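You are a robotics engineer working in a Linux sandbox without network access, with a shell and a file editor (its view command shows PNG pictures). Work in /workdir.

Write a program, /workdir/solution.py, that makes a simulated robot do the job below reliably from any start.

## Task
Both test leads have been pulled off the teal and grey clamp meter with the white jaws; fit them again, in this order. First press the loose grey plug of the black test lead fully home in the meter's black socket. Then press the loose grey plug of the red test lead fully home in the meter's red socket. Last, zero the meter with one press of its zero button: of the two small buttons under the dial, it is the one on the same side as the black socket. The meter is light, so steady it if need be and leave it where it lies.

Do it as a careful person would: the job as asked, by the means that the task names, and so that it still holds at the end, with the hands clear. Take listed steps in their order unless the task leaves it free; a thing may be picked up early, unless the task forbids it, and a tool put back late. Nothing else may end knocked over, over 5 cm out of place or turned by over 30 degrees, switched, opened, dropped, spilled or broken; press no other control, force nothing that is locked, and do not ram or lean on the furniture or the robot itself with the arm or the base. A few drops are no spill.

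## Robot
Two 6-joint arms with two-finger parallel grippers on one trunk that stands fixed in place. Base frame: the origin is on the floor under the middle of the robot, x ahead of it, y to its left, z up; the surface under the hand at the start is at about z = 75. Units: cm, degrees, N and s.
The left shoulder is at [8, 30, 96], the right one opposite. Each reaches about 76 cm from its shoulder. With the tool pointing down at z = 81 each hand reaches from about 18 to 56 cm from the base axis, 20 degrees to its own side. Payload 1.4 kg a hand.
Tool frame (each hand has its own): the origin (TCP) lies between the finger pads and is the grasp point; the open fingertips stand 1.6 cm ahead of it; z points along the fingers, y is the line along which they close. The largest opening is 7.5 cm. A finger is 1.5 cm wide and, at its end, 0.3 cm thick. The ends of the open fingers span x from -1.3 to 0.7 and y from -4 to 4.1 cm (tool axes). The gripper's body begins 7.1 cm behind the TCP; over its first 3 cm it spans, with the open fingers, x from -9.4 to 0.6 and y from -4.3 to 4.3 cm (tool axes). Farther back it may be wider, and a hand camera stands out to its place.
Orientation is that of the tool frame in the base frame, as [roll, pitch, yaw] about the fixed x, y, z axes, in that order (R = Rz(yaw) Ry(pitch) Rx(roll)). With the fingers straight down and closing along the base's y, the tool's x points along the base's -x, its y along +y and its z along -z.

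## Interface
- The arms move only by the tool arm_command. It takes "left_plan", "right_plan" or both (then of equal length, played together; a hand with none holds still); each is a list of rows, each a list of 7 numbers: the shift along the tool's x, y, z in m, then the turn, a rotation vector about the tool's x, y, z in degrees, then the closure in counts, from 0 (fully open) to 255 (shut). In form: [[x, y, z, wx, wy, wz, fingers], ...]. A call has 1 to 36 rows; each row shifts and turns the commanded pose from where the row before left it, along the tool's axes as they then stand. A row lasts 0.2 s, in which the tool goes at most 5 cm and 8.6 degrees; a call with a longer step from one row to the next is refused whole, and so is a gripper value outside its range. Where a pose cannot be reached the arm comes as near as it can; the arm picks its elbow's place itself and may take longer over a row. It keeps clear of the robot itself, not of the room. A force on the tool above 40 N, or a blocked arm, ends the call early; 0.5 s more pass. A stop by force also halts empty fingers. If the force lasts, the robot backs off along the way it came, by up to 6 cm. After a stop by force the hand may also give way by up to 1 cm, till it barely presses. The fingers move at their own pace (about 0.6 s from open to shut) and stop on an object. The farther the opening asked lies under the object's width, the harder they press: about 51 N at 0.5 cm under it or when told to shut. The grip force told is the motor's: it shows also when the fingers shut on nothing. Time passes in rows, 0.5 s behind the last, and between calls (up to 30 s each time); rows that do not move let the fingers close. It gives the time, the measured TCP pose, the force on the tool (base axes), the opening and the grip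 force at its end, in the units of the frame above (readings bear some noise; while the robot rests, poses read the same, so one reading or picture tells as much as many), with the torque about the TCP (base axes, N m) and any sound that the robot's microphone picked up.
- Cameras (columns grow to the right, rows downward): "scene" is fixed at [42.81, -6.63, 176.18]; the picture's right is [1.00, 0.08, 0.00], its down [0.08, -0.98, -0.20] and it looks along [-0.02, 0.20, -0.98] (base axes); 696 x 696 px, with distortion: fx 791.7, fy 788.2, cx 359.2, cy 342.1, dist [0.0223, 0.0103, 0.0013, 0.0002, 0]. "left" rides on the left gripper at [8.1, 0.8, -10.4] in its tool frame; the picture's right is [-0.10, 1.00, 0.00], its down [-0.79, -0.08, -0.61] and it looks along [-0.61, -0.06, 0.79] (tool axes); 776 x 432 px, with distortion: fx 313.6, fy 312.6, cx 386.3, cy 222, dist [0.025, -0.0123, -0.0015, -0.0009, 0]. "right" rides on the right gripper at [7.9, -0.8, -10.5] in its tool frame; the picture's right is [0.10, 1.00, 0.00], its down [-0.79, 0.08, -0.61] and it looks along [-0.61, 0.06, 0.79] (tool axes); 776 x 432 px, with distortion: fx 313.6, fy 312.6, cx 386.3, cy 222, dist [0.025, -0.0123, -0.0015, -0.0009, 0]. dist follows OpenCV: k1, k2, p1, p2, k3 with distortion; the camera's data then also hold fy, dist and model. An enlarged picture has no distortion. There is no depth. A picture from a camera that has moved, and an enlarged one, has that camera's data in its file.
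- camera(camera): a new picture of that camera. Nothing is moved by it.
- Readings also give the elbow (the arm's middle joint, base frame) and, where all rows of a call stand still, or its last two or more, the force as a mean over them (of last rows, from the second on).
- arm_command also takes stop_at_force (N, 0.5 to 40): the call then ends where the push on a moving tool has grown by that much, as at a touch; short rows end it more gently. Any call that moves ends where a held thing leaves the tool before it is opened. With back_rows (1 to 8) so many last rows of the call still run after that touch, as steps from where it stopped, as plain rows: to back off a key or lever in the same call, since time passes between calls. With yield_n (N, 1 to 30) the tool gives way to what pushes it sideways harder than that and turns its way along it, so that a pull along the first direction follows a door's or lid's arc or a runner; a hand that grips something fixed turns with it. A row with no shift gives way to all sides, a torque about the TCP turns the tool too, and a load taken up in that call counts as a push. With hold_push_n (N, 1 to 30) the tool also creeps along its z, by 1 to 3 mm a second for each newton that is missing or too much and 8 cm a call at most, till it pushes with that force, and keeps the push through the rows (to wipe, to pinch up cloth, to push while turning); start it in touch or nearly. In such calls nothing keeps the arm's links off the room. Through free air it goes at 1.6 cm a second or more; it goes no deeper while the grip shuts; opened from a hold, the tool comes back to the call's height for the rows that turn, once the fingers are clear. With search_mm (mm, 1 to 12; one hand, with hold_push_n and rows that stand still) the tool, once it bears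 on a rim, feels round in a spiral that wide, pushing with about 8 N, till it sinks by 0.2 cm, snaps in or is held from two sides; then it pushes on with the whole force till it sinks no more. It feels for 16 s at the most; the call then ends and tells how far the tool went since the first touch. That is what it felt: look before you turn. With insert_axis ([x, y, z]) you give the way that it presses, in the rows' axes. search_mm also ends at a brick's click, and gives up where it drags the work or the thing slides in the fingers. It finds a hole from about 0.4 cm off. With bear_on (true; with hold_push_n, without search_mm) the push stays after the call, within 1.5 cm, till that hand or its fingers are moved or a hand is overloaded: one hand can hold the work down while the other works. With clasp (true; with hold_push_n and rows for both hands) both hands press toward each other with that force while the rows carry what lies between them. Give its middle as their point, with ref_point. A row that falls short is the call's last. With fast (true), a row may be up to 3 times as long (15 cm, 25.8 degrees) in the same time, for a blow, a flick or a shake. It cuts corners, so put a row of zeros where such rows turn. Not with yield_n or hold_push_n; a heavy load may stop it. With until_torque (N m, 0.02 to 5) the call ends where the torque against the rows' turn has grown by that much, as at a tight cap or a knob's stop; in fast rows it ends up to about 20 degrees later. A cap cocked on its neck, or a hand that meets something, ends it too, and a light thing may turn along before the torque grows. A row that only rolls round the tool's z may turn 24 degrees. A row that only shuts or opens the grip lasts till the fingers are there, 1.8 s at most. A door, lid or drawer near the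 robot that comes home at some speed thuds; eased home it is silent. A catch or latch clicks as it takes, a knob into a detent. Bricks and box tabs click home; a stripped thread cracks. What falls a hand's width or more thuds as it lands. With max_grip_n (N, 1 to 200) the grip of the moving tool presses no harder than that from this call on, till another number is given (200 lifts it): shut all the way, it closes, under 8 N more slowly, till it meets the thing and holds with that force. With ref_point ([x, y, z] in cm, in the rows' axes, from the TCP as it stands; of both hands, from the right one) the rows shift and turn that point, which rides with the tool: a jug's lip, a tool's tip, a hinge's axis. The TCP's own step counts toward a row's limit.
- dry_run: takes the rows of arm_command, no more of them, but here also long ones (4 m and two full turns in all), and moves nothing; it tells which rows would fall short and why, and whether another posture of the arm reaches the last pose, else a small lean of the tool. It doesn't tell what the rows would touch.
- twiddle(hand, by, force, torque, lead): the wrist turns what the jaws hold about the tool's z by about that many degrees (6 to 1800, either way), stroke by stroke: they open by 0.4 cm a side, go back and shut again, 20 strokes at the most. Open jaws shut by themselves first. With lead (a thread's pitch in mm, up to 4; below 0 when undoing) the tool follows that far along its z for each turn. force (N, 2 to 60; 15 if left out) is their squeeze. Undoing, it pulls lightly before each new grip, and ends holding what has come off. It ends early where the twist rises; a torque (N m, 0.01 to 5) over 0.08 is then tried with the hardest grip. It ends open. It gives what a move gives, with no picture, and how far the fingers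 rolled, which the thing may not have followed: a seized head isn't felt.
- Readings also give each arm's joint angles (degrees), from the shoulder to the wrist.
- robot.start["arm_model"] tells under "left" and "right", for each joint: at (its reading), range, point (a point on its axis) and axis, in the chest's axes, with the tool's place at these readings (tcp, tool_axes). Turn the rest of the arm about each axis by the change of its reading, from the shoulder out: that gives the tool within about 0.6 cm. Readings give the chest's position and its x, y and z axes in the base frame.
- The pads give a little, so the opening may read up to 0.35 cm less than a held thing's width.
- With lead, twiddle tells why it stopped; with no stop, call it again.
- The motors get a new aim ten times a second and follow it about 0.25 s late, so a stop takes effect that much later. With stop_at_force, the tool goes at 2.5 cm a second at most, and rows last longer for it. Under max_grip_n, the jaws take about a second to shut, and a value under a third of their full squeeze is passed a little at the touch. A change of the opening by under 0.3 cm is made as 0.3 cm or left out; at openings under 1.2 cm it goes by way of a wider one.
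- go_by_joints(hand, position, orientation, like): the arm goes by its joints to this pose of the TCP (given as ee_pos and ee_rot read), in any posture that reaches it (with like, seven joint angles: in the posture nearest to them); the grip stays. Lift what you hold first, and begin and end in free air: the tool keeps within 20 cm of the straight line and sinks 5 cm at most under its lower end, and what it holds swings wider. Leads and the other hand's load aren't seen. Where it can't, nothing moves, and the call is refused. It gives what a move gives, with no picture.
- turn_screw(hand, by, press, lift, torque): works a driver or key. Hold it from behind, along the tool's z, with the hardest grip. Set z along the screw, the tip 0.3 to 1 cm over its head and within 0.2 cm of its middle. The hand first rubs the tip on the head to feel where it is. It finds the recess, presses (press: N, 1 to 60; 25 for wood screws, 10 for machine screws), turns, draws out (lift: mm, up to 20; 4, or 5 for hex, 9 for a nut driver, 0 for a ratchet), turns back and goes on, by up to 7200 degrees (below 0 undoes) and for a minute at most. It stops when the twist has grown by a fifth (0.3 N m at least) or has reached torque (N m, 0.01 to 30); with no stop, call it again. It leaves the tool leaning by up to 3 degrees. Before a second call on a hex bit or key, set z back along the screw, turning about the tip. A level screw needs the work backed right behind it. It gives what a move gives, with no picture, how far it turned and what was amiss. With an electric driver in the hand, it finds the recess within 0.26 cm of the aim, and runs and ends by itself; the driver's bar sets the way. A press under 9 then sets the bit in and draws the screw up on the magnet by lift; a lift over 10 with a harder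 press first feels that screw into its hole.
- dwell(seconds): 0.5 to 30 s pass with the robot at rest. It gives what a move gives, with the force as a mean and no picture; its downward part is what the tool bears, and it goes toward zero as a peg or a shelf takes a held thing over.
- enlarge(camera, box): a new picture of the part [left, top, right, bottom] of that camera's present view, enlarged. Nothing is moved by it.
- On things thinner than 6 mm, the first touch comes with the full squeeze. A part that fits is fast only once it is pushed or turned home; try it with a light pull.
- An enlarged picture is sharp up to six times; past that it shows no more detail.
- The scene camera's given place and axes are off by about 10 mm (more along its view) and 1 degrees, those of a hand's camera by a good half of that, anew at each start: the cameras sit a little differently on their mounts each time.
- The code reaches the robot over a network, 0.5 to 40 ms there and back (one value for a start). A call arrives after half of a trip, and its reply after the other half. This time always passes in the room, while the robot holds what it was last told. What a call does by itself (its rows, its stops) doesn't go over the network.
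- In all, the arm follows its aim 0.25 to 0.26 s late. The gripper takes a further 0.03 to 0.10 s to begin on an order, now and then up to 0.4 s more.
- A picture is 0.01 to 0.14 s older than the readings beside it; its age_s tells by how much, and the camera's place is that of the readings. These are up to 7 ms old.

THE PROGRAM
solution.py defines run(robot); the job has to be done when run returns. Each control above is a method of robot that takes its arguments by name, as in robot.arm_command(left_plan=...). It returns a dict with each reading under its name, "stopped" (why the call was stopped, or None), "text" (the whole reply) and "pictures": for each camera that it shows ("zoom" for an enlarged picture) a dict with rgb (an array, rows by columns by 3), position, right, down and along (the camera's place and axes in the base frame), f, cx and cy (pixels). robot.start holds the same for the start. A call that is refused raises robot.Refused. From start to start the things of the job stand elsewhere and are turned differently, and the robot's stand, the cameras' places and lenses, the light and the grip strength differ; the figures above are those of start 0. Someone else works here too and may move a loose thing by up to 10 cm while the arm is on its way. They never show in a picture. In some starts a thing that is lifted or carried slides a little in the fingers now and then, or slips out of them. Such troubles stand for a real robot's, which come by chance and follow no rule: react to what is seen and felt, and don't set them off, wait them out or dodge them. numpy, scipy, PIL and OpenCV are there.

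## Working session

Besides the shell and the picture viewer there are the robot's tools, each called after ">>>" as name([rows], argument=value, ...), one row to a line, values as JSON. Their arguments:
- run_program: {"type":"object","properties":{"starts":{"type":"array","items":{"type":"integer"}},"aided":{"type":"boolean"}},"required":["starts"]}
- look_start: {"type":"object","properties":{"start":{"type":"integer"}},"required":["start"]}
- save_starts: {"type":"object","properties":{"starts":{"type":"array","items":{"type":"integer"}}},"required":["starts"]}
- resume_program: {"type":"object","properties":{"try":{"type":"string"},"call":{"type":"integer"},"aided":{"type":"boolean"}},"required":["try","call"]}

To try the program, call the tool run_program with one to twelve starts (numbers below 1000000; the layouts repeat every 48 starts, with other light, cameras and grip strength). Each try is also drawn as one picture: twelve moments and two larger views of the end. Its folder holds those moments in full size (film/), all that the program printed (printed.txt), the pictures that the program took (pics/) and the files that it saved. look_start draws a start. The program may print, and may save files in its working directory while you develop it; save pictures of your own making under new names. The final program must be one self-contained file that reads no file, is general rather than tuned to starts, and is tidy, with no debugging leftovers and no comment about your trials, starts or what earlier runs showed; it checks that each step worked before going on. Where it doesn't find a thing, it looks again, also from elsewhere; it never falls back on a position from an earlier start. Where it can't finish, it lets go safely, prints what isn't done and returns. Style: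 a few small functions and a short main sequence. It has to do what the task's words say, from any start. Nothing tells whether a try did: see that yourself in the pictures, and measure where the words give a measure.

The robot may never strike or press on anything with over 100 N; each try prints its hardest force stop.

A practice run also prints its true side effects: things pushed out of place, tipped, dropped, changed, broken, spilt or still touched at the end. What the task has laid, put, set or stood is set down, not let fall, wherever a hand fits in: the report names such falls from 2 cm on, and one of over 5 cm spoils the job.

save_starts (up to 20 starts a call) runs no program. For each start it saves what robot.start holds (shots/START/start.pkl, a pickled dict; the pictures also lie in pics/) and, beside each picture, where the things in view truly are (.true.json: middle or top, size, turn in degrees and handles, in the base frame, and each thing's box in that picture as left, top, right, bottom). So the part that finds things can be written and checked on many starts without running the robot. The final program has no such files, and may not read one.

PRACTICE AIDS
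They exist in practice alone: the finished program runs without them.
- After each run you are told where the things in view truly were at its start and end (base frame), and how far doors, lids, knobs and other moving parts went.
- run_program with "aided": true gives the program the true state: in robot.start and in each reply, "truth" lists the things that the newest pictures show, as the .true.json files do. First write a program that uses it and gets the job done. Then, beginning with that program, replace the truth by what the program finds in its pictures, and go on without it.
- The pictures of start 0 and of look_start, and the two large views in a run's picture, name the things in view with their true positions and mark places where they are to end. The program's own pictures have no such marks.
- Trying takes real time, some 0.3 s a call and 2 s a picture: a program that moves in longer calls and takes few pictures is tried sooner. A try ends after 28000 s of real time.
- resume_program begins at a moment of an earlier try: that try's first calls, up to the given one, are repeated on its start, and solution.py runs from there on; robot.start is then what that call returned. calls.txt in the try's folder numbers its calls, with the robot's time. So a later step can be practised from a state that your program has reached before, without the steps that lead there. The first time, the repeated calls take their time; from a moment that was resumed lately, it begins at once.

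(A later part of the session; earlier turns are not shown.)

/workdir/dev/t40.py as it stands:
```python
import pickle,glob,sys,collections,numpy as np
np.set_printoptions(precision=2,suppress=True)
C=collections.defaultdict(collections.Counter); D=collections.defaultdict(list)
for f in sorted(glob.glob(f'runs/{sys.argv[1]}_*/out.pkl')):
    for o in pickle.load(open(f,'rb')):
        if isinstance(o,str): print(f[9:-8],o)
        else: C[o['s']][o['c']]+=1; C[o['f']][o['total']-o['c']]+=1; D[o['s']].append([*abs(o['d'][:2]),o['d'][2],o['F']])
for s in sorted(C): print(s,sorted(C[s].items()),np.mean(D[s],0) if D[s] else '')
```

>>> run_program(starts=[0,2,3,9])

```text
start 0: the program ran to its end; ended at 692 s after 476 calls; force stops 0; side effects: none; picture: runs/027_start0/film.png
truly, at the start (base frame, cm): black meter plug middle [39.6, 15.1, 76.4], turned 6.0 degrees; clamp meter middle [64.2, -0.9, 76.9], turned -93.0 degrees; red meter plug middle [40.0, 8.5, 75.6], turned 89.0 degrees; meter zero button middle [57.8, 0.6, 78.6], slid to -0.0 (shut 0.0, open 0.1); needle post six middle [39.5, -35.5, 78.7], turned to 0.0 degrees (shut 0.0, open 25.0); needle post seven middle [38.1, -35.4, 78.7], turned to 0.0 degrees (shut 0.0, open 25.0); probe needle four middle [42.2, -35.4, 78.9], slid to 0.0 (shut 0.0, open 1.2); needle point three middle [44.6, -33.0, 78.8], turned to 0.2 degrees (shut 0.0, open -6.0); needle post five middle [40.9, -35.5, 78.7], turned to 0.0 degrees (shut 0.0, open 25.0); circuit board middle [43.6, -26.6, 78.6], turned 177.0 degrees; needle post four middle [42.4, -35.7, 78.7], turned to 0.0 degrees (shut 0.0, open 25.0); probe station middle [42.8, -30.5, 76.4], turned 176.0 degrees; board holder middle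 [43.6, -26.6, 77.9], turned 177.0 degrees; needle point two middle [45.9, -33.2, 78.8], turned to 0.2 degrees (shut 0.0, open -6.0); needle post three middle [43.9, -35.8, 78.7], turned to 0.0 degrees (shut 0.0, open 25.0); needle point one middle [46.9, -33.2, 78.8], turned to 0.2 degrees (shut 0.0, open -6.0)
truly, at the end (base frame, cm): black meter plug middle [39.6, 15.1, 76.4], turned 6.0 degrees; clamp meter middle [64.1, -1.0, 76.9], turned -93.0 degrees; red meter plug middle [40.0, 8.5, 75.6], turned 89.0 degrees; meter zero button middle [57.8, 0.5, 78.6], slid to -0.0 (shut 0.0, open 0.1); meter hold button middle [57.6, -1.7, 78.6], slid to -0.0 (shut 0.0, open 0.1); meter dial middle [60.7, -0.8, 78.9], turned to 35.0 degrees (shut 0.0, open 105.0); usb stick middle [63.9, 10.9, 75.4], turned -110.0 degrees; clamp jaw trigger middle [67.3, 2.0, 76.8], turned to -0.0 degrees (shut 0.0, open 18.0); probe needle seven middle [36.8, -39.1, 78.9], slid to 0.0 (shut 0.0, open 1.2); probe needle six middle [38.3, -39.5, 79.0], slid to 0.0 (shut 0.0, open 1.2); debug adapter middle [51.6, -11.3, 76.4], turned -180.0 degrees; probe needle five middle [39.2, -39.4, 78.9], slid to 0.0 (shut 0.0, open 1.2); cartridge fuse middle [59.5, 20.0, 75.3], turned -11.0 degrees; red test lead middle [35.2, -52.5, 75.9]; needle post seven middle [38.1, -35.4, 78.7], turned to 0.0 degrees (shut 0.0, open 25.0); rechargeable battery middle [70.0, 14.5, 76.0], turned 90.0 degrees
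truly, parts that move: meter zero button slides from 0 (shut) to 1 (open) mm: -0 at the start, -0 to 1 on the way, -0 at the end; needle post six turns from 0 (shut) to 25 (open) degrees: 0 at the start, 0 to 0 on the way, 0 at the end; needle post seven turns from 0 (shut) to 25 (open) degrees: 0 at the start, 0 to 0 on the way, 0 at the end; probe needle four slides from 0 (shut) to 12 (open) mm: 0 at the start, 0 to 0 on the way, 0 at the end; needle point three turns from 0 (shut) to -6 (open) degrees: 0.2 at the start, 0.2 to 0.2 on the way, 0.2 at the end; needle post five turns from 0 (shut) to 25 (open) degrees: 0 at the start, 0 to 0 on the way, 0 at the end; needle post four turns from 0 (shut) to 25 (open) degrees: 0 at the start, 0 to 0 on the way, 0 at the end; needle point two turns from 0 (shut) to -6 (open) degrees: 0.2 at the start, 0.2 to 0.2 on the way, 0.2 at the end

start 2: the program ran to its end; ended at 705 s after 490 calls; force stops 0; side effects: none; picture: runs/027_start2/film.png
truly, at the start (base frame, cm): black meter plug middle [39.1, -2.8, 76.0], turned 10.0 degrees; clamp meter middle [55.7, -4.1, 76.7], turned -120.0 degrees; red meter plug middle [29.9, -10.5, 75.8], turned -127.0 degrees; meter zero button middle [50.7, 0.1, 78.4], slid to -0.0 (shut 0.0, open 0.1); circuit board middle [38.6, -31.6, 78.6], turned 177.0 degrees; board holder middle [38.6, -31.6, 77.9], turned 177.0 degrees; red hook-up wire middle [41.8, -23.6, 78.3]; needle point three middle [39.6, -38.0, 78.8], turned to 0.2 degrees (shut 0.0, open -6.0); needle point two middle [40.9, -38.2, 78.8], turned to 0.2 degrees (shut 0.0, open -6.0); black hook-up wire middle [42.0, -23.6, 78.0]; needle point one middle [41.9, -38.2, 78.8], turned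 to 0.2 degrees (shut 0.0, open -6.0); blue hook-up wire middle [41.3, -23.4, 78.1]; probe station middle [37.8, -35.5, 76.4], turned 176.0 degrees; orange hook-up wire middle [42.5, -23.8, 77.7]; teal hook-up wire middle [42.8, -23.9, 77.4]; channel one scope probe middle [47.8, -36.4, 78.6], turned 176.0 degrees
truly, at the end (base frame, cm): black meter plug middle [39.2, -2.8, 76.0], turned 9.0 degrees; clamp meter middle [55.8, -4.3, 76.7], turned -118.0 degrees; red meter plug middle [29.9, -10.5, 75.8], turned -127.0 degrees; meter zero button middle [50.6, -0.3, 78.4], slid to -0.0 (shut 0.0, open 0.1); meter dial middle [52.8, -2.7, 78.7], turned to 35.0 degrees (shut 0.0, open 105.0); meter hold button middle [49.6, -2.3, 78.4], slid to -0.0 (shut 0.0, open 0.1); probe needle seven middle [31.8, -44.1, 78.9], slid to 0.0 (shut 0.0, open 1.2); probe needle six middle [33.3, -44.5, 79.0], slid to 0.0 (shut 0.0, open 1.2); probe needle five middle [34.2, -44.4, 78.9], slid to 0.0 (shut 0.0, open 1.2); needle post seven middle [33.1, -40.4, 78.7], turned to 0.0 degrees (shut 0.0, open 25.0); needle post six middle [34.5, -40.5, 78.7], turned to 0.0 degrees (shut 0.0, open 25.0); usb stick middle [58.9, 5.9, 75.4], turned -110.0 degrees; clamp jaw trigger middle [59.9, -2.9, 76.6], turned to -0.0 degrees (shut 0.0, open 18.0); cartridge fuse middle [54.5, 10.0, 75.3], turned -11.0 degrees; needle post five middle [35.9, -40.5, 78.7], turned to 0.0 degrees (shut 0.0, open 25.0); probe needle three middle [37.0, -45.6, 79.0], slid to 0.0 (shut 0.0, open 0.4)
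truly, parts that move: meter zero button slides from 0 (shut) to 1 (open) mm: -0 at the start, -0 to 1 on the way, -0 at the end; needle point three turns from 0 (shut) to -6 (open) degrees: 0.2 at the start, 0.2 to 0.2 on the way, 0.2 at the end; needle point two turns from 0 (shut) to -6 (open) degrees: 0.2 at the start, 0.2 to 0.2 on the way, 0.2 at the end; needle point one turns from 0 (shut) to -6 (open) degrees: 0.2 at the start, 0.2 to 0.2 on the way, 0.2 at the end; ribbon cable turns from 0 (shut) to 80 (open) degrees: -0 at the start, -0 to -0 on the way, -0 at the end; ribbon cable turns from 0 (shut) to 80 (open) degrees: -0.1 at the start, -0.1 to -0.1 on the way, -0.1 at the end; ribbon cable turns from 0 (shut) to 80 (open) degrees: 0.2 at the start, 0.2 to 0.2 on the way, 0.2 at the end; probe needle seven slides from 0 (shut) to 12 (open) mm: 0 at the start, 0 to 0 on the way, 0 at the end

start 3: the program ran to its end; ended at 514 s after 364 calls; force stops 0; side effects: none; picture: runs/027_start3/film.png
truly, at the start (base frame, cm): black meter plug middle [34.3, 19.6, 75.9], turned -141.0 degrees; clamp meter middle [61.1, -5.0, 76.7], turned -102.0 degrees; red meter plug middle [35.2, -4.0, 75.6], turned 13.0 degrees; meter zero button middle [55.0, -2.6, 78.4], slid to -0.0 (shut 0.0, open 0.1); circuit board middle [38.6, -31.6, 78.6], turned 177.0 degrees; board holder middle [38.6, -31.6, 77.9], turned 177.0 degrees; red hook-up wire middle [41.8, -23.6, 78.3]; blue hook-up wire middle [41.3, -23.4, 78.1]; black hook-up wire middle [42.0, -23.6, 78.0]; orange hook-up wire middle [42.5, -23.8, 77.7]; needle point three middle [39.6, -38.0, 78.8], turned to 0.2 degrees (shut 0.0, open -6.0); needle point two middle [40.9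, -38.2, 78.8], turned to 0.2 degrees (shut 0.0, open -6.0); teal hook-up wire middle [42.8, -23.9, 77.4]; probe station middle [37.8, -35.5, 76.4], turned 176.0 degrees; needle point one middle [41.9, -38.2, 78.8], turned to 0.2 degrees (shut 0.0, open -6.0); channel one scope probe middle [47.8, -36.4, 78.6], turned 176.0 degrees
truly, at the end (base frame, cm): black meter plug middle [34.3, 19.6, 75.9], turned -141.0 degrees; clamp meter middle [61.2, -5.1, 76.7], turned -103.0 degrees; red meter plug middle [35.2, -4.1, 75.6], turned 14.0 degrees; meter zero button middle [55.2, -2.6, 78.4], slid to -0.0 (shut 0.0, open 0.1); probe needle seven middle [31.8, -44.1, 78.9], slid to 0.0 (shut 0.0, open 1.2); probe needle six middle [33.3, -44.5, 79.0], slid to 0.0 (shut 0.0, open 1.2); probe needle five middle [34.2, -44.4, 78.9], slid to 0.0 (shut 0.0, open 1.2); needle post seven middle [33.1, -40.4, 78.7], turned to 0.0 degrees (shut 0.0, open 25.0); needle post six middle [34.5, -40.5, 78.7], turned to 0.0 degrees (shut 0.0, open 25.0); needle post five middle [35.9, -40.5, 78.7], turned to 0.0 degrees (shut 0.0, open 25.0); probe needle three middle [37.0, -45.6, 79.0], slid to 0.0 (shut 0.0, open 0.4); probe needle four middle [37.2, -40.4, 78.9], slid to 0.0 (shut 0.0, open 1.2); test lead clip middle [38.6, -46.4, 79.7], turned 176.0 degrees; needle post four middle [37.4, -40.7, 78.7], turned to 0.0 degrees (shut 0.0, open 25.0); probe needle two middle [38.8, -45.6, 79.0], slid to 0.0 (shut 0.0, open 0.4); needle post three middle [38.9, -40.8, 78.7], turned to 0.0 degrees (shut 0.0, open 25.0)
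truly, parts that move: meter zero button slides from 0 (shut) to 1 (open) mm: -0 at the start, -0 to 1 on the way, -0 at the end; needle point three turns from 0 (shut) to -6 (open) degrees: 0.2 at the start, 0.2 to 0.2 on the way, 0.2 at the end; needle point two turns from 0 (shut) to -6 (open) degrees: 0.2 at the start, 0.2 to 0.2 on the way, 0.2 at the end; needle point one turns from 0 (shut) to -6 (open) degrees: 0.2 at the start, 0.2 to 0.2 on the way, 0.2 at the end; ribbon cable turns from 0 (shut) to 80 (open) degrees: -0 at the start, -0 to -0 on the way, -0 at the end; ribbon cable turns from 0 (shut) to 80 (open) degrees: -0.1 at the start, -0.1 to -0.1 on the way, -0.1 at the end; ribbon cable turns from 0 (shut) to 80 (open) degrees: 0.2 at the start, 0.2 to 0.2 on the way, 0.2 at the end; probe needle six slides from 0 (shut) to 12 (open) mm: 0 at the start, 0 to 0 on the way, 0 at the end

start 9: the program ran to its end; ended at 857 s after 565 calls; force stops 0; side effects: none; picture: runs/027_start9/film.png
truly, at the start (base frame, cm): black meter plug middle [49.1, -2.0, 76.3], turned 113.0 degrees; clamp meter middle [71.3, -4.8, 76.5], turned -77.0 degrees; red meter plug middle [37.8, -8.7, 75.7], turned -126.0 degrees; meter zero button middle [64.8, -5.2, 78.1], slid to -0.0 (shut 0.0, open 0.1); circuit board middle [48.6, -31.6, 78.6], turned 177.0 degrees; board holder middle [48.6, -31.6, 77.9], turned 177.0 degrees; needle post seven middle [43.1, -40.4, 78.7], turned to 0.0 degrees (shut 0.0, open 25.0); needle post six middle [44.5, -40.5, 78.7], turned to 0.0 degrees (shut 0.0, open 25.0); probe station middle [47.8, -35.5, 76.4], turned 176.0 degrees; red test probe middle [43.1, -23.0, 75.6], turned -87.0 degrees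; needle post five middle [45.9, -40.5, 78.7], turned to 0.0 degrees (shut 0.0, open 25.0); probe needle four middle [47.2, -40.4, 78.9], slid to 0.0 (shut 0.0, open 1.2); needle point three middle [49.6, -38.0, 78.8], turned to 0.2 degrees (shut 0.0, open -6.0); needle post four middle [47.4, -40.7, 78.7], turned to 0.0 degrees (shut 0.0, open 25.0); black test probe middle [46.0, -21.7, 75.6], turned -85.0 degrees; needle point two middle [50.9, -38.2, 78.8], turned to 0.2 degrees (shut 0.0, open -6.0)
truly, at the end (base frame, cm): black meter plug middle [49.1, -2.0, 76.3], turned 113.0 degrees; clamp meter middle [68.8, -5.9, 76.5], turned -72.0 degrees; red meter plug middle [37.8, -8.7, 75.7], turned -126.0 degrees; meter zero button middle [62.3, -6.8, 78.1], slid to -0.0 (shut 0.0, open 0.1); meter hold button middle [63.0, -8.9, 78.1], slid to -0.0 (shut 0.0, open 0.1); meter dial middle [65.5, -7.0, 78.5], turned to 35.0 degrees (shut 0.0, open 105.0); clamp jaw trigger middle [70.7, -1.9, 76.5], turned to -0.0 degrees (shut 0.0, open 18.0); debug adapter middle [56.6, -16.3, 76.4], turned -180.0 degrees; small usb plug middle [67.1, -17.7, 76.0], turned -73.0 degrees; ribbon cable middle [56.4, -18.7, 76.4], turned to -0.1 degrees (shut 0.0, open 80.0); ribbon cable middle [56.4, -20.4, 76.6], turned to -0.0 degrees (shut 0.0, open 80.0); usb stick middle [68.9, 5.9, 75.4], turned -110.0 degrees; ribbon cable middle [57.2, -22.6, 77.0], turned to 0.1 degrees (shut 0.0, open 80.0); debug programmer middle [68.5, -22.2, 76.3], turned -73.0 degrees; ribbon cable middle [59.7, -24.2, 77.2], turned to -0.1 degrees (shut 0.0, open 80.0); cartridge fuse middle [64.5, 10.0, 75.3], turned -11.0 degrees
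truly, parts that move: meter zero button slides from 0 (shut) to 1 (open) mm: -0 at the start, -0 to 1 on the way, -0 at the end; needle post seven turns from 0 (shut) to 25 (open) degrees: 0 at the start, 0 to 0 on the way, 0 at the end; needle post six turns from 0 (shut) to 25 (open) degrees: 0 at the start, 0 to 0 on the way, 0 at the end; needle post five turns from 0 (shut) to 25 (open) degrees: 0 at the start, 0 to 0 on the way, 0 at the end; probe needle four slides from 0 (shut) to 12 (open) mm: 0 at the start, 0 to 0 on the way, 0 at the end; needle point three turns from 0 (shut) to -6 (open) degrees: 0.2 at the start, 0.2 to 0.2 on the way, 0.2 at the end; needle post four turns from 0 (shut) to 25 (open) degrees: 0 at the start, 0 to 0 on the way, 0 at the end; needle point two turns from 0 (shut) to -6 (open) degrees: 0.2 at the start, 0.2 to 0.2 on the way, 0.2 at the end
```

```bash
cd /workdir; python3 dev/t40.py 027
```

```text
start0 r h60 t40: E1 W2 Q1+2f2 V1 [sL the robot refused: row 1 steps] P1 W4 P1 V2 Q1 E1 [sL the robot refused: row 1 steps] P1 L2+2f6 W4 V1 E1 Q1+1f2 V2 [sL the robot refused: row 1 steps] E1 P1 Q1+2f6 W4
start0 l h-70 t40: V4 E1 W0 [sL the robot refused: row 1 steps] Q1+4f2 P1 E1 P1 Q1+3f6 W1 [sL the robot refused: row 1 steps] V1 W0 [sL the robot refused: row 1 steps] Q2+2f2 P1 V1 E1 [sL the robot refused: row 1 steps] Q4+1f6 E1 V3 W0 P1
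start2 r h80 t30: E1 Q2 P1 W4 V4 L2 E1 W4 V4 L1+4f2 Q2 P2 Q3 W4 E1 V3 L1 P2 W4 V2 P1+1f2 Q1 L2+3f2 E1
start2 l h-60 t35: P2 W0 V4 L1 Q2 E1 V1 Q2+1f6 L1+1f6 P2 W0 E1 E1 Q1 V4 L2 P1 W0 L2+1f6 Q2+2f6 W0 V2 P1 E2
start3 r h70 t30: L2 W0 E1 V3 P2 Q2 V4 L2 W4 Q4 P1 E1 P0 W2 Q3 E1 L1+1f2 V4+1f6 W1 E1 V4 P1 L1 Q4
start3 l h-70 t40: [sQ the hand does not come to its ] E1 [sV a pose is out of reach] [sW a pose is out of reach] [sL a pose is out of reach] [sP a pose is out of reach] [sW a pose is out of reach] [sV a pose is out of reach] [sQ a pose is out of reach] [sL a pose is out of reach] [sP a pose is out of reach] [sE a pose is out of reach] [sP a pose is out of reach] [sW a pose is out of reach] [sL a pose is out of reach] [sE a pose is out of reach] [sV the target has turned] [sQ the target has turned] [sW the target has turned] [sE the target has turned] [sP the target has turned] [sV the target has turned] [sQ the target has turned] [sL the target has turned]trouble a pose is out of reach
start9 r h50 t50: V2 n1 P1 [sL the robot refused: row 1 steps] Q1 E0 L1 P1 Q1+1f2 E2 W1 V1 Q2 P1 W1 V1 E1 [sL the robot refused: row 1 steps] V1 E1 [sL the robot refused: row 1 steps] Q1 W1 P1
start9 l h-50 t50: W1 [sL the robot refused: row 1 steps] E1 P1 Q1 V1 Q1 [sL the robot refused: row 1 steps] W1 n1 P1 V1 V2 [sL the robot refused: row 1 steps] W1 P1 Q1 E1 E1 V1 P1 Q1 W1 [sL the robot refused: row 1 steps]
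f2 [(0, 44), (1, 4), (2, 2), (3, 1), (4, 2)] 
f4 [(0, 54)] 
f6 [(0, 39), (1, 5), (2, 3), (3, 1)] 
near [(1, 2)] [0.08 0.1  0.17 1.15]
sE [(0, 1), (1, 25), (2, 2)] [0.08 0.06 0.05 1.73]
sL [(1, 7), (2, 7)] [ 0.19  0.18 -0.14  6.48]
sP [(0, 1), (1, 22), (2, 5)] [0.13 0.1  0.05 2.25]
sQ [(1, 15), (2, 8), (3, 2), (4, 3)] [ 0.17  0.1  -0.11  5.05]
sV [(1, 11), (2, 6), (3, 3), (4, 8)] [ 0.18  0.17 -0.    2.61]
sW [(0, 8), (1, 9), (2, 2), (4, 8)] [ 1.49  0.78 -0.06  1.42]
```

```bash
cd /workdir/dev; wc -l p*.py hook.py; cat p1_geom.py p2_shapes.py
```

```text
   94 p1_geom.py
   55 p2_shapes.py
  409 p3_vision.py
  240 p4_arm.py
  311 p5_plan.py
  385 p6_job.py
   68 hook.py
 1562 total
"""Fits both test leads to the clamp meter, black before red, and then presses its zero button."""
from itertools import product
from typing import Callable, NamedTuple

import cv2
import numpy as np
from scipy.optimize import least_squares, nnls
from scipy.spatial.transform import Rotation

X, Y, Z = np.eye(3)
inv, norm = np.linalg.inv, np.linalg.norm


class Trouble(Exception):
    """A step did not work this time."""


def need(value, trouble):
    if value is None or isinstance(value, (bool, np.bool_)) and not value:
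        raise Trouble(trouble)
    return value


# ---------------------------------------------------------------- geometry (cm, degrees; poses may come in stacks)

def unit(v):
    return v / norm(v, axis=-1, keepdims=True)


def turn(vector):
    return Rotation.from_rotvec(np.reshape(vector, (-1, 3)), degrees=True).as_matrix().reshape(*np.shape(vector), 3)


def spin(degrees, axis):
    return turn(np.multiply.outer(degrees, axis))


def turn_of(R):
    return Rotation.from_matrix(R).as_rotvec(degrees=True)


def frame(origin=(0, 0, 0), R=np.eye(3)):
    T = np.zeros((*np.broadcast_shapes(np.shape(origin)[:-1], R.shape[:-2]), 4, 4))
    T[..., :3, :3], T[..., :3, 3], T[..., 3, 3] = R, origin, 1
    return T


def apply(T, points):
    origin = T[..., :3, 3] if np.ndim(points) == 1 else T[..., None, :3, 3]
    return np.asarray(points, float) @ T[..., :3, :3].swapaxes(-1, -2) + origin


def shifted(T, by):
    return frame(T[..., :3, 3] + by, T[..., :3, :3])


def angle(a, b):
    return np.degrees(np.arccos(np.clip((unit(a) * unit(b)).sum(-1), -1, 1)))


def degrees_between(A, B):
    return np.degrees(np.arccos(np.clip(((A * B)[..., :3, :3].sum((-1, -2)) - 1) / 2, -1, 1)))


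def bearing(v):
    return np.degrees(np.arctan2(v[..., 1], v[..., 0]))


def ramp(value, zero, one):
    return np.clip((value - zero) / (one - zero), 0, 1)


def grid(*axes):
    """Every combination of the values, one array for each axis."""
    return np.array(list(product(*axes)), float).T


def balls(points, radius=0.0):
    return np.concatenate([points, np.broadcast_to(radius, points.shape[:-1])[..., None]], -1)


def clearance(things, solids):
    """The gap between balls and solids, which are boxes with rounded edges: pose, lowest corner, highest corner, radius."""
    gaps = np.full(things.shape[:-2], np.inf)
    for pose, low, high, radius in solids:
        local = apply(inv(pose), things[..., :3])
        beyond = np.maximum(low - local, local - high)
        gaps = np.minimum(gaps, (norm(np.maximum(beyond, 0), axis=-1) + np.minimum(beyond.max(-1), 0) - things[..., 3]).min(-1) - radius)
    return gaps


def apart(a, b):
    a, b = a[..., :, None, :], b[..., None, :, :]
    return (norm(a[..., :3] - b[..., :3], axis=-1) - a[..., 3] - b[..., 3]).min((-1, -2))


# ---------------------------------------------------------------- shapes, as sets of convex parts

def rings(profile, axis=Z, origin=(0, 0, 0)):
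    """A turned part from (place along the axis, radius) pairs."""
    a = np.linspace(0, 2 * np.pi, 32, endpoint=False)[:, None]
    circle = np.cos(a) * Y + np.sin(a) * np.cross(axis, Y)
    return np.vstack([origin + s * axis + r * circle for s, r in profile])


def block(xs, ys, zs):
    return np.array(list(product(xs, ys, zs)), float)


def plug_parts(height, tail_height, neck, length):
    """Origin under the barrel, z up the barrel, x along the tail."""
    up = tail_height * Z
    return {"barrel": rings([(0, 0.35), (0.2, 0.55), (height - 0.229, 0.55), (height - 0.023, 0.416)]),
            "cap": rings([(height - 0.023, 0.416), (height, 0.416)]),
            "neck": rings([(0, 0.513), (neck, 0.513), (neck + 0.218, 0.394)], X, up),
            "tail": rings([(neck + 0.218, 0.394), (length, 0.295)], X, up),
            "lead": rings([(length, 0.18), (length + 0.7, 0.18)], X, up)}


def finger_parts(gap):
    """Both fingers in the tool frame: the slim end of each, and its thick root."""
    def section(side, z, front, thickness):
        pad, rear = gap / 2 + 0.015 * (1.45 - z), -0.57 - 0.79 * (1.45 - z)
        return [(front, side * pad, z), (front, side * (pad + thickness), z), (rear, side * pad, z), (rear, side * (pad + 0.3), z)]

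    parts = {}
    for side in (-1, 1):
        kink = section(side, -1.264, 0.705, 0.726)
        parts["end", side] = np.array(section(side, 1.45, 0.69, 0.288) + kink)
        parts["root", side] = np.array(kink + section(side, -3.15, 0.79, 1.392))
    return parts


TABLE = 75.0
PLUG_SIZES = {"black": (2.903, 2.38, 1.613, 3.24), "red": (1.591, 1.061, 2.066, 4.105)}
BODY = ("barrel", "neck", "tail")
PLUGS = {colour: plug_parts(*sizes) for colour, sizes in PLUG_SIZES.items()}

# The meter's origin is on its face between the sockets, with x toward the jaws and z out of the face.
SOCKETS = {"black": 0.99 * Y, "red": -1.21 * Y}
SEATED = 0.2
ZERO = np.array([3.5, 1.1, 0.146])
METER = {**{colour: rings([(0, 0.54), (0.08, 0.54)], Z, place) for colour, place in SOCKETS.items()},
         "zero": block((3.15, 3.85), (0.305, 1.895), (0, 0.146)),
         "hold": block((3.15, 3.85), (-1.895, -0.305), (0, 0.146)),
         "dial": rings([(0, 1.627), (0.55, 1.627)], Z, 6.5 * X),
         "bezel": block((9.96, 13.05), (-2.4, 2.4), (0, 0.05)),
         "screen": block((10.3, 12.705), (-2.056, 2.056), (0.05,)),
         "panel": np.vstack([block((x,), (-y, y), (-0.155, 0)) for x, y in ((-1.26, 2.16), (4.09, 2.487), (13.5, 2.62))])}
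```

```bash
cd /workdir/dev; cat p3_vision.py
```

```text
# ---------------------------------------------------------------- pictures

def wood_pixels(log):
    warm, green = log[..., 0] - log[..., 2], log[..., 1] - (log[..., 0] + log[..., 2]) / 2
    return (warm > 0.12) & (warm < 0.75) & (abs(green) < 0.12) & (log[..., 1] > 4.3), warm, green


def colour_cast(picture):
    """Gains that give the bench's wood the same hue in every camera."""
    wood, warm, green = wood_pixels(np.log(picture["rgb"] + 8.0))
    warm, green = np.median(warm[wood]) - 0.29, np.median(green[wood]) - 0.02
    return np.exp([-warm / 2, -green, warm / 2])


class View:
    """An enlarged picture, colour-balanced, with its pinhole camera, the outlines of what hides things, and parts that ride on them."""

    def __init__(self, picture, cast, fix):
        self.axes = np.array([picture["right"], picture["down"], picture["along"]]) @ fix[:3, :3].T
        self.position = apply(fix, picture["position"])
        self.f, self.centre = picture["f"], np.array([picture["cx"], picture["cy"]])
        rgb = cv2.GaussianBlur(((picture["rgb"] + 8.0) * cast).astype(np.float32), (0, 0), 0.8)
        wood = wood_pixels(np.log(rgb[::3, ::3]))[0]
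        self.rgb = rgb / (np.median(rgb[::3, ::3, 1][wood]) if wood.mean() > 0.05 else 170)
        self.size = np.array(rgb.shape[1::-1])
        self.hidden, self.riders = [], []

    def project(self, points):
        p = (points - self.position) @ self.axes.T
        return self.f * p[..., :2] / np.maximum(p[..., 2:], 0.5) + self.centre

    def scale(self, point):
        """Pixels per cm at a point."""
        return self.f / max((point - self.position) @ self.axes[2], 0.5)

    def on_level(self, pixel, height):
        ray = np.append((pixel - self.centre) / self.f, 1) @ self.axes
        return self.position + ray * (height - self.position[2]) / min(ray[2], -0.05)

    def sample(self, pixels):
        pixels = pixels.astype(np.float32)
        return cv2.remap(self.rgb, pixels[..., 0], pixels[..., 1], cv2.INTER_LINEAR, borderMode=cv2.BORDER_REPLICATE)

    def hull(self, pose, part):
        """Outline of a convex part: its vertex numbers and their pixels."""
        pixels = self.project(apply(pose, part))
        order = cv2.convexHull(pixels.astype(np.float32), returnPoints=False)[:, 0]
        return order, pixels[order]

    def planes(self):
        planes = colours(self.rgb)
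        for plane, polygon in product(planes.values(), self.hidden):
            cv2.fillConvexPoly(plane, np.round(polygon).astype(np.int32), 0)
        return planes


def colours(rgb):
    """How much each pixel looks grey, red, dark, teal and wooden, from 0 to 1."""
    r, g, b = np.moveaxis(np.log(rgb), -1, 0)
    warm, green = r - b, g - (r + b) / 2
    plain = ramp(warm, 0.12, 0.0) * ramp(warm, -0.75, -0.55) * ramp(abs(green), 0.16, 0.10)
    return {"grey": plain * ramp(g, -1.25, -0.9),
            "red": ramp(r - g, 0.25, 0.45),
            "black": ramp(np.maximum(r, g), -0.55, -0.95) * ramp(g - r, 0.55, 0.35),
            "teal": ramp(g - r, 0.3, 0.55) * ramp(b - g, 0.4, 0.25),
            "wood": ramp(warm, 0.05, 0.17) * ramp(r - g, 0.4, 0.28) * ramp(g, -0.9, -0.6)}


def outside(polygon, pixels):
    """Signed distance of pixels from a convex polygon, positive outside."""
    edges = np.roll(polygon, -1, 0) - polygon
    normals = edges[:, ::-1] * [1, -1] / (norm(edges, axis=1)[:, None] + 1e-9)
    return (pixels @ normals.T - (polygon * normals).sum(1)).max(1)


def outline(view, pose, parts, name, step, covers=()):
    """Samples along the visible outline of one part: model points and outward normals in the picture."""
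    order, polygon = view.hull(pose, parts[name])
    edges = np.roll(polygon, -1, 0) - polygon
    lengths = norm(edges, axis=1)
    ends = np.cumsum(lengths)
    scale = view.scale(apply(pose, parts[name].mean(0)))
    along = np.arange(step * scale / 2, ends[-1], step * scale)[:2000]
    k = np.searchsorted(ends, along)
    share = (1 - (ends[k] - along) / lengths[k])[:, None]
    points = parts[name][order[k]] * (1 - share) + parts[name][np.roll(order, -1)[k]] * share
    pixels = view.project(apply(pose, points))
    seen = ((pixels > 4) & (pixels < view.size - 5)).all(1)
    for cover in covers:
        seen &= outside(view.hull(pose, parts[cover])[1], pixels) > 0.02 * scale
    for cover in view.hidden + [view.hull(pose, part)[1] for part in view.riders]:
        seen &= outside(cover, pixels) > 0.06 * scale
    return points[seen], (edges[k][:, ::-1] * [1, -1] / lengths[k, None])[seen]


def find_edges(view, pixels, normals, reach, rate):
    """Along each normal, the offset of the best edge within reach, and how good it is."""
    offsets = np.arange(-np.ceil(reach) - 4, np.ceil(reach) + 5)
    strip = view.sample(pixels[:, None] + offsets[:, None] * normals[:, None])
    inner, outer = strip[:, :-6], strip[:, 6:]
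    slope = norm(strip[:, 4:-2] - strip[:, 2:-4], axis=-1)
    peak = np.zeros(slope.shape, bool)
    peak[:, 1:-1] = (slope[:, 1:-1] >= slope[:, :-2]) & (slope[:, 1:-1] > slope[:, 2:])
    worth = peak * rate(inner, outer) * slope / (slope + 0.12)
    k = (worth * np.exp(-0.5 * (offsets[3:-3] / reach) ** 2)).argmax(1).clip(1, slope.shape[1] - 2)
    rows = np.arange(len(k))
    before, at, after = slope[rows, k - 1], slope[rows, k], slope[rows, k + 1]
    return offsets[3:-3][k] + np.clip((after - before) / (4 * at - 2 * before - 2 * after + 1e-6), -0.5, 0.5), worth[rows, k]


def match(view, pose, model, reach):
    """Model outline points, their normals, the edges found for them and the weights of these."""
    found = []
    for points, normals, rate in model(view, pose):
        if len(points):
            pixels = view.project(apply(pose, points))
            offsets, worth = find_edges(view, pixels, normals, reach, rate)
            found.append((points, normals, pixels + offsets[:, None] * normals, ramp(worth, 0.05, 0.3)))
    return [np.concatenate(column) for column in zip(*found)] if found else None


def fit(view, pose, model, reaches, slack=(3, 3, 3, 30, 30, 30), prior=None):
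    """Pull a model onto the picture's edges; gives the pose, the share of its outline found, and the count."""
    prior = pose if prior is None else prior
    scale = view.scale(pose[:3, 3])
    for reach in reaches:
        reach = max(reach * scale, 2.5)
        found = match(view, pose, model, reach)
        if found is None or found[3].sum() < 8:
            return pose, 0.0, 0
        points, normals, edges, weights = found

        def moved(step):
            return pose @ frame(step[:3], turn(step[3:]))

        def misses(T):
            return ((view.project(apply(T, points)) - edges) * normals).sum(1)

        def residuals(step):
            T = moved(step)
            drift = inv(prior) @ T
            miss = misses(T) / max(reach / 5, 0.6)
            return np.concatenate([np.sqrt(weights * np.log1p(miss ** 2)) * np.sign(miss),
                                   np.append(drift[:3, 3], turn_of(drift[:3, :3])) / slack])

        pose = moved(least_squares(residuals, np.zeros(6), method="lm", x_scale=[1, 1, 1, 20, 20, 20], max_nfev=60).x)
    good = weights * (abs(misses(pose)) < max(1.2, 0.02 * scale))
    return pose, good.mean(), good.sum()


def contrast(channels, sign):
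    """Rates edges that get brighter (sign 1) or darker (sign -1) toward the outside."""
    def rate(inner, outer):
        return ramp(sign * np.log(outer[..., channels].mean(-1) / inner[..., channels].mean(-1)), 0.05, 0.3)
    return rate


def plug_model(colour, shaded=False):
    parts = PLUGS[colour]

    def body_edge(inner, outer):
        within, beyond = colours(inner), colours(outer)
        return np.maximum(within["grey"] * (1 - 0.5 * beyond["grey"]), shaded * within["black"] * (1 - beyond["black"]) * contrast([0, 1, 2], 1)(inner, outer))

    def cap_edge(inner, outer):
        return contrast([1], 1)(inner, outer) * (1 - 0.7 * colours(inner)["grey"] * colours(outer)["grey"] * ramp(inner[..., 1], 0.5, 0.8))

    def model(view, pose):
        for name in BODY:
            yield *outline(view, pose, parts, name, 0.07, [n for n in parts if n != name]), body_edge
        if angle(pose[:3, 2], view.position - apply(pose, parts["cap"].mean(0))) < 82:
            yield *outline(view, pose, parts, "cap", 0.06), cap_edge
    return model


def meter_model(view, pose):
    def on_panel(inner, outer):
        return contrast([1, 2], 1)(inner, outer) * colours(outer)["grey"]

    def panel_edge(inner, outer):
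        return colours(inner)["grey"] * contrast([0], -1)(inner, outer) * ramp(np.log(outer[..., 1] / outer[..., 0]), 0.1, 0.3)

    for name in ("black", "red", "zero", "hold"):
        yield *outline(view, pose, METER, name, 0.08, ["dial"]), on_panel
    yield *outline(view, pose, METER, "dial", 0.3), on_panel
    yield *outline(view, pose, METER, "bezel", 0.3, ["dial"]), on_panel
    yield *outline(view, pose, METER, "screen", 0.3, ["dial"]), contrast([1], -1)
    points, normals = outline(view, pose, METER, "panel", 0.15, ["dial", "zero", "hold"])
    keep = (points[:, 0] < 9.5) & ((points[:, 0] > -0.9) | (abs(points[:, 1]) < 1.8))
    yield points[keep], normals[keep], panel_edge


def finger_model(gap):
    parts = finger_parts(gap)

    def edge(inner, outer):
        return np.maximum(contrast([0], 1)(inner, outer), contrast([2], 1)(inner, outer)) * ramp(inner.max(-1), 0.75, 0.55)

    def model(view, pose):
        for name in parts:
            points, normals = outline(view, pose, parts, name, 0.06, [n for n in parts if n != name])
            keep = points[:, 2] > -1.6
            yield points[keep], normals[keep], edge
    return model


def stencils(polygons, size):
    """A function that draws the mask of some of these convex outlines."""
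    def mask(*names, grow=0):
        drawn = np.zeros(size, np.uint8)
        for name in names:
            cv2.fillConvexPoly(drawn, cv2.convexHull(np.round(polygons[name] * 16).astype(np.int32)), 1, shift=4)
        return cv2.dilate(drawn, np.ones((3, 3), np.uint8), iterations=round(grow)).astype(np.float32)
    return mask


def spread(mask, least=1):
    return mask / max(mask.sum(), least)


def peaks(area, pattern, apart):
    """Slide a pattern over an area; gives the score and the place of the two best matches."""
    scores = cv2.matchTemplate(area.astype(np.float32), np.dstack(list(pattern.values())).astype(np.float32), cv2.TM_CCORR)
    for _ in range(2):
        _, score, _, spot = cv2.minMaxLoc(scores)
        yield score, np.array(spot)
        cv2.circle(scores, spot, int(apart), -1, -1)


def plug_search(colour):
    def search(view, place, turns, radius):
        """For each attitude, the best scores and poses within radius of place, by the colours of the plug and around it."""
        density = 8 if radius < 8 else 5.6
        k, reach, half = density / view.scale(place), int(radius * density), int(5.5 * density)
        corner, planes = np.round((view.project(place) + 0.5) * k - 0.5) - reach, view.planes()
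        area = cv2.resize(np.dstack([planes[name] for name in ("grey", "wood", colour)]), None, fx=k, fy=k, interpolation=cv2.INTER_AREA)
        area = cv2.warpAffine(area, np.column_stack([np.eye(2), half - corner]), (2 * (reach + half) + 1,) * 2)
        for R in turns:
            mask = stencils({name: (view.project(place + part @ R.T) - view.project(place)) * k + half for name, part in PLUGS[colour].items()}, (2 * half + 1,) * 2)
            cap = mask("cap") * (angle(R[:, 2], view.position - place) < 82)
            body, lead = spread(mask(*BODY) * (1 - cap)), mask("lead") * (1 - mask(*BODY))
            around = spread(mask(*BODY, grow=0.4 * density) * (1 - mask(*PLUGS[colour])))
            pattern = {"grey": 0.7 * body - 0.5 * around, "wood": 0.5 * around - 0.4 * body,
                       colour: 0.3 * spread(cap, density ** 2 / 5) + 0.3 * spread(lead, density ** 2 / 8) - 0.5 * body}
            for score, spot in peaks(area, pattern, 3 * density):
                yield score, frame(view.on_level((corner + spot + 0.5) / k - 0.5, place[2]), R)
    return search


def detail(image):
    return cv2.GaussianBlur(image, (0, 0), 0.8) - cv2.GaussianBlur(image, (0, 0), 2.5)


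def meter_search(view, place, turns, radius):
    """For each attitude and height, the best scores and poses within radius of place, by the picture as it falls on the face's plane."""
    density, corner, size = 5, np.array([-2.4, -3.2]), (33, 82)
    mask = stencils({name: (part[:, :2] - corner) * density for name, part in dict(METER, case=block((-2.2, 12), (-3, 3), (0,))).items()}, size)
    dark = mask("black", "zero", "hold", "dial")
    face, marks = spread(mask("panel") * (1 - dark) * (1 - mask("red", "bezel"))), detail(1.5 * mask("screen") - mask("bezel") - dark)
    pattern = {"grey": 0.4 * face - 0.2 * spread(dark), "teal": 0.4 * spread(mask("case") * (1 - mask("panel"))) - 0.4 * face,
               "red": 0.3 * spread(mask("red")) - 0.3 * face, "black": 0.15 * spread(mask("black")) + 0.15 * spread(mask("dial")) - 0.3 * face,
               "light": 0.7 * marks / abs(marks).sum()}
    planes = dict(view.planes(), light=np.log(view.rgb.max(-1)))
    planes = [cv2.blur(planes[name], (int(view.scale(place) / 8 + 1),) * 2) for name in pattern]
    reach, distance = int(radius * density), norm(view.position - place)
    lattice = np.dstack(np.meshgrid(np.arange(-reach, size[1] + reach), np.arange(-reach, size[0] + reach), 0)) / density + [*corner, 0]
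    for R, level in product(turns, range(-int(60 / distance), int(60 / distance) + 1)):
        pose = frame(place + level * distance / 20 * Z, R)
        pixels = view.project(apply(pose, lattice)).astype(np.float32)
        *area, light = (cv2.remap(plane, pixels, None, cv2.INTER_LINEAR) for plane in planes)
        for score, spot in peaks(np.dstack([*area, np.clip(detail(light) / 0.1, -1, 1)]), pattern, 3 * density):
            yield score, pose @ frame(np.append(spot - reach, 0) / density)


def likeliest(found):
    return [pose for _, pose in sorted(found, key=lambda pair: -pair[0])]


def attitudes(yaws, rolls=(0,), pitches=(0,)):
    yaw, roll, pitch = grid(yaws, rolls, pitches)
    return spin(yaw, Z) @ spin(pitch, Y) @ spin(roll, X)


class Thing(NamedTuple):
    """How a thing is recognised: a coarse colour pattern finds it, an outline model gives its pose."""
    name: str
    search: Callable
    attitudes: list
    model: Callable
    corners: np.ndarray
    height: float


RESTING, HANGING = attitudes(range(0, 360, 15), range(-80, 81, 20)), attitudes(range(0, 360, 15), range(-60, 61, 30), (30, 55, 80))
THE_METER = Thing("meter", meter_search, [attitudes(range(0, 360, 5))], meter_model, block((-1.5, 7), (-2.5, 2.5), (0,)), TABLE + 3.1)
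THE_PLUG = {colour: Thing(colour, plug_search(colour), [RESTING, HANGING], plug_model(colour),
                          np.vstack([parts["barrel"][::4], parts["tail"][::4]]), TABLE) for colour, parts in PLUGS.items()}
LEAD_STEP = 0.7


def best_fit(view, model, guesses, reaches=(0.5, 0.4, 0.3, 0.2, 0.1, 0.05, 0.03), **options):
    return max((fit(view, guess, model, reaches, **options) for guess in guesses), key=lambda result: result[1] * result[2])


def wears_colour(view, colour, plug):
    """Whether the cap and the lead of a plug have this colour."""
    parts = PLUGS[colour]
    spots = np.vstack([0.5 * (parts[name] + parts[name].mean(0))[::8] for name in ("cap", "lead")])
    return (colours(view.sample(view.project(apply(plug, spots))[None]))["red"].mean() > 0.3) == (colour == "red")


def trace_lead(view, colour, plug):
    """Follow a lead from its plug for as long as it shows; gives its points and how clearly each one shows."""
    r, g, _ = np.moveaxis(np.log(view.rgb), -1, 0)
    plane = (r - g if colour == "red" else -np.maximum(r, g) - colours(view.rgb)["teal"]).astype(np.float32)
    neck, end = view.project(apply(plug, block((0, PLUG_SIZES[colour][3]), (0,), (PLUG_SIZES[colour][1],))))
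    paths, headings, scores = np.array([[[*end, 1]]]), np.radians([bearing(end - neck)]), np.zeros(1)
    best, bends, scale = (0, paths[0]), np.radians(np.arange(-24, 25, 6)), view.scale(plug[:3, 3])
    for _ in range(60):
        parents, bend = np.repeat(np.arange(len(scores)), len(bends)), np.tile(bends, len(scores))
        headings = headings[parents] + bend
        ahead = np.column_stack([np.cos(headings), np.sin(headings)]) * scale
        tips = paths[parents, -1, :2] + LEAD_STEP * ahead
        across = (tips[:, None] + np.array([[-0.45], [0], [0.45]]) * (ahead[:, None, ::-1] * [1, -1])).astype(np.float32)
        left, middle, right = cv2.remap(plane, across[..., 0], across[..., 1], cv2.INTER_LINEAR, borderMode=cv2.BORDER_REPLICATE).T
        marks = np.column_stack([tips, ramp(middle - np.maximum(left, right), 0.05, 0.45)])
        scores = scores[parents] + marks[:, 2] - 0.35 - 2 * bend ** 2
        order = np.argsort(-scores)
        cells = np.round(np.column_stack([tips / scale / 0.15, headings / 0.2]))[order]
        keep = order[np.sort(np.unique(cells, axis=0, return_index=True)[1])[:150]]
        paths, headings, scores = np.concatenate([paths[parents[keep]], marks[keep, None]], 1), headings[keep], scores[keep]
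        best = max(best, (scores[0], paths[0]), key=lambda pair: pair[0])
    return np.array([view.on_level(mark[:2], TABLE + 1.2) for mark in best[1]]), best[1][:, 2]


def bare_spots(view):
    """Places on the bench with nothing thicker than a lead around them."""
    places = block(np.arange(24, 56, 2), np.arange(-30, 31, 2), (TABLE,))
    scale = view.scale(places.mean(0))
    wood = cv2.blur(colours(view.rgb)["wood"], (int(1.5 * scale),) * 2) > 0.45
    room = cv2.distanceTransform(wood.astype(np.uint8), cv2.DIST_L2, 5) / scale
    columns, rows = np.clip(view.project(places), 0, view.size - 1).astype(int).T
    return places[room[rows, columns] >= min(5.5, room[rows, columns].max() - 1)]


class Link:
    """The robot's controls, with a record of what its microphone has picked up."""

    def __init__(self, robot):
        self.robot, self.start, self.sounds = robot, robot.start, ""

    def call(self, control, **arguments):
        try:
            reply = getattr(self.robot, control)(**arguments)
        except self.robot.Refused as refusal:
            raise Trouble(f"the robot refused: {refusal}")
        self.sounds += " " + str(reply.get("heard") or "")
        return reply


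class Camera:
    """A camera that takes enlarged pictures of given places and finds things in them."""

    def __init__(self, link, name):
        picture = link.start["pictures"][name]
        self.link, self.name, self.cast = link, name, colour_cast(picture)
        self.size, self.f, self.centre = np.array(picture["rgb"].shape[1::-1]), picture["f"], np.array([picture["cx"], picture["cy"]])
        self.told = frame(picture["position"], np.array([picture["right"], picture["down"], picture["along"]]).T)
        self.fix, self.hidden = np.eye(4), []

    def look(self, points, margin, covers=(), riders=()):
        local = apply(inv(self.fix @ self.told), points)
        depth = np.maximum(local[:, 2:], 3)
        pixels, margin = self.f * local[:, :2] / depth + self.centre, margin * self.f / np.median(depth)
        low, high = pixels.min(0) - margin, pixels.max(0) + margin
        half = self.size / 2 * np.clip(((high - low) / self.size).max(), 1 / 6, 1)
        middle = np.clip((low + high) / 2, half, self.size - half)
        reply = self.link.call("enlarge", camera=self.name, box=[int(round(v)) for v in (*(middle - half), *(middle + half))])
        view = View(reply["pictures"]["zoom"], self.cast, self.fix)
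        view.hidden, view.riders = [view.hull(np.eye(4), part)[1] for part in (*self.hidden, *covers)], riders
        return view

    def recognise(self, thing, guess, radius, covers=(), riders=(), turns=()):
        """The thing's pose if it lies within radius of the guess, turned about as guessed or as in turns; else None."""
        view = self.look(apply(guess, thing.corners), radius, covers, riders)
        nods, yaws = grid((-7, 0, 7), range(-12, 13, 4))
        found = likeliest(thing.search(view, guess[:3, 3], [*spin(nods, view.axes[0]) @ guess[:3, :3] @ spin(yaws, Z), *turns], radius))[:5]
        pose, share, count = best_fit(view, thing.model, [guess, frame(found[0][:3, 3], guess[:3, :3])] + found)
        sound = share > 0.5 if thing is THE_METER else share > 0.6 and wears_colour(view, thing.name, pose)
        return pose if sound and count > 40 else None

    def follow(self, thing, guess, covers=(), riders=()):
        """The pose of a thing that is known to within a few millimetres, or None."""
        pose, share, count = best_fit(self.look(apply(guess, thing.corners), 0.8, covers, riders), thing.model, [guess])
        return pose if share > 0.7 and count > 40 else self.recognise(thing, guess, 4, covers, riders)

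    def hunt(self, thing, xs, ys, radius, covers=(), riders=()):
        """Go over a grid of cells, then look closely at the likeliest places; gives the thing's pose or None."""
        views = [(self.look(cell + block((-radius, radius), (-radius, radius), (0,)), 3, covers), cell) for cell in block(xs, ys, (thing.height,))]
        for turns in thing.attitudes:
            tried = []
            for guess in likeliest(pair for view, cell in views for pair in thing.search(view, cell, turns[::2], radius + 0.5)):
                if len(tried) < 6 and all(norm(guess[:3, 3] - place) > 3 for place in tried):
                    tried.append(guess[:3, 3])
                    pose = self.recognise(thing, guess, 2.5, covers, riders, () if thing is THE_METER else turns)
                    if pose is not None:
                        return pose
        return None
```

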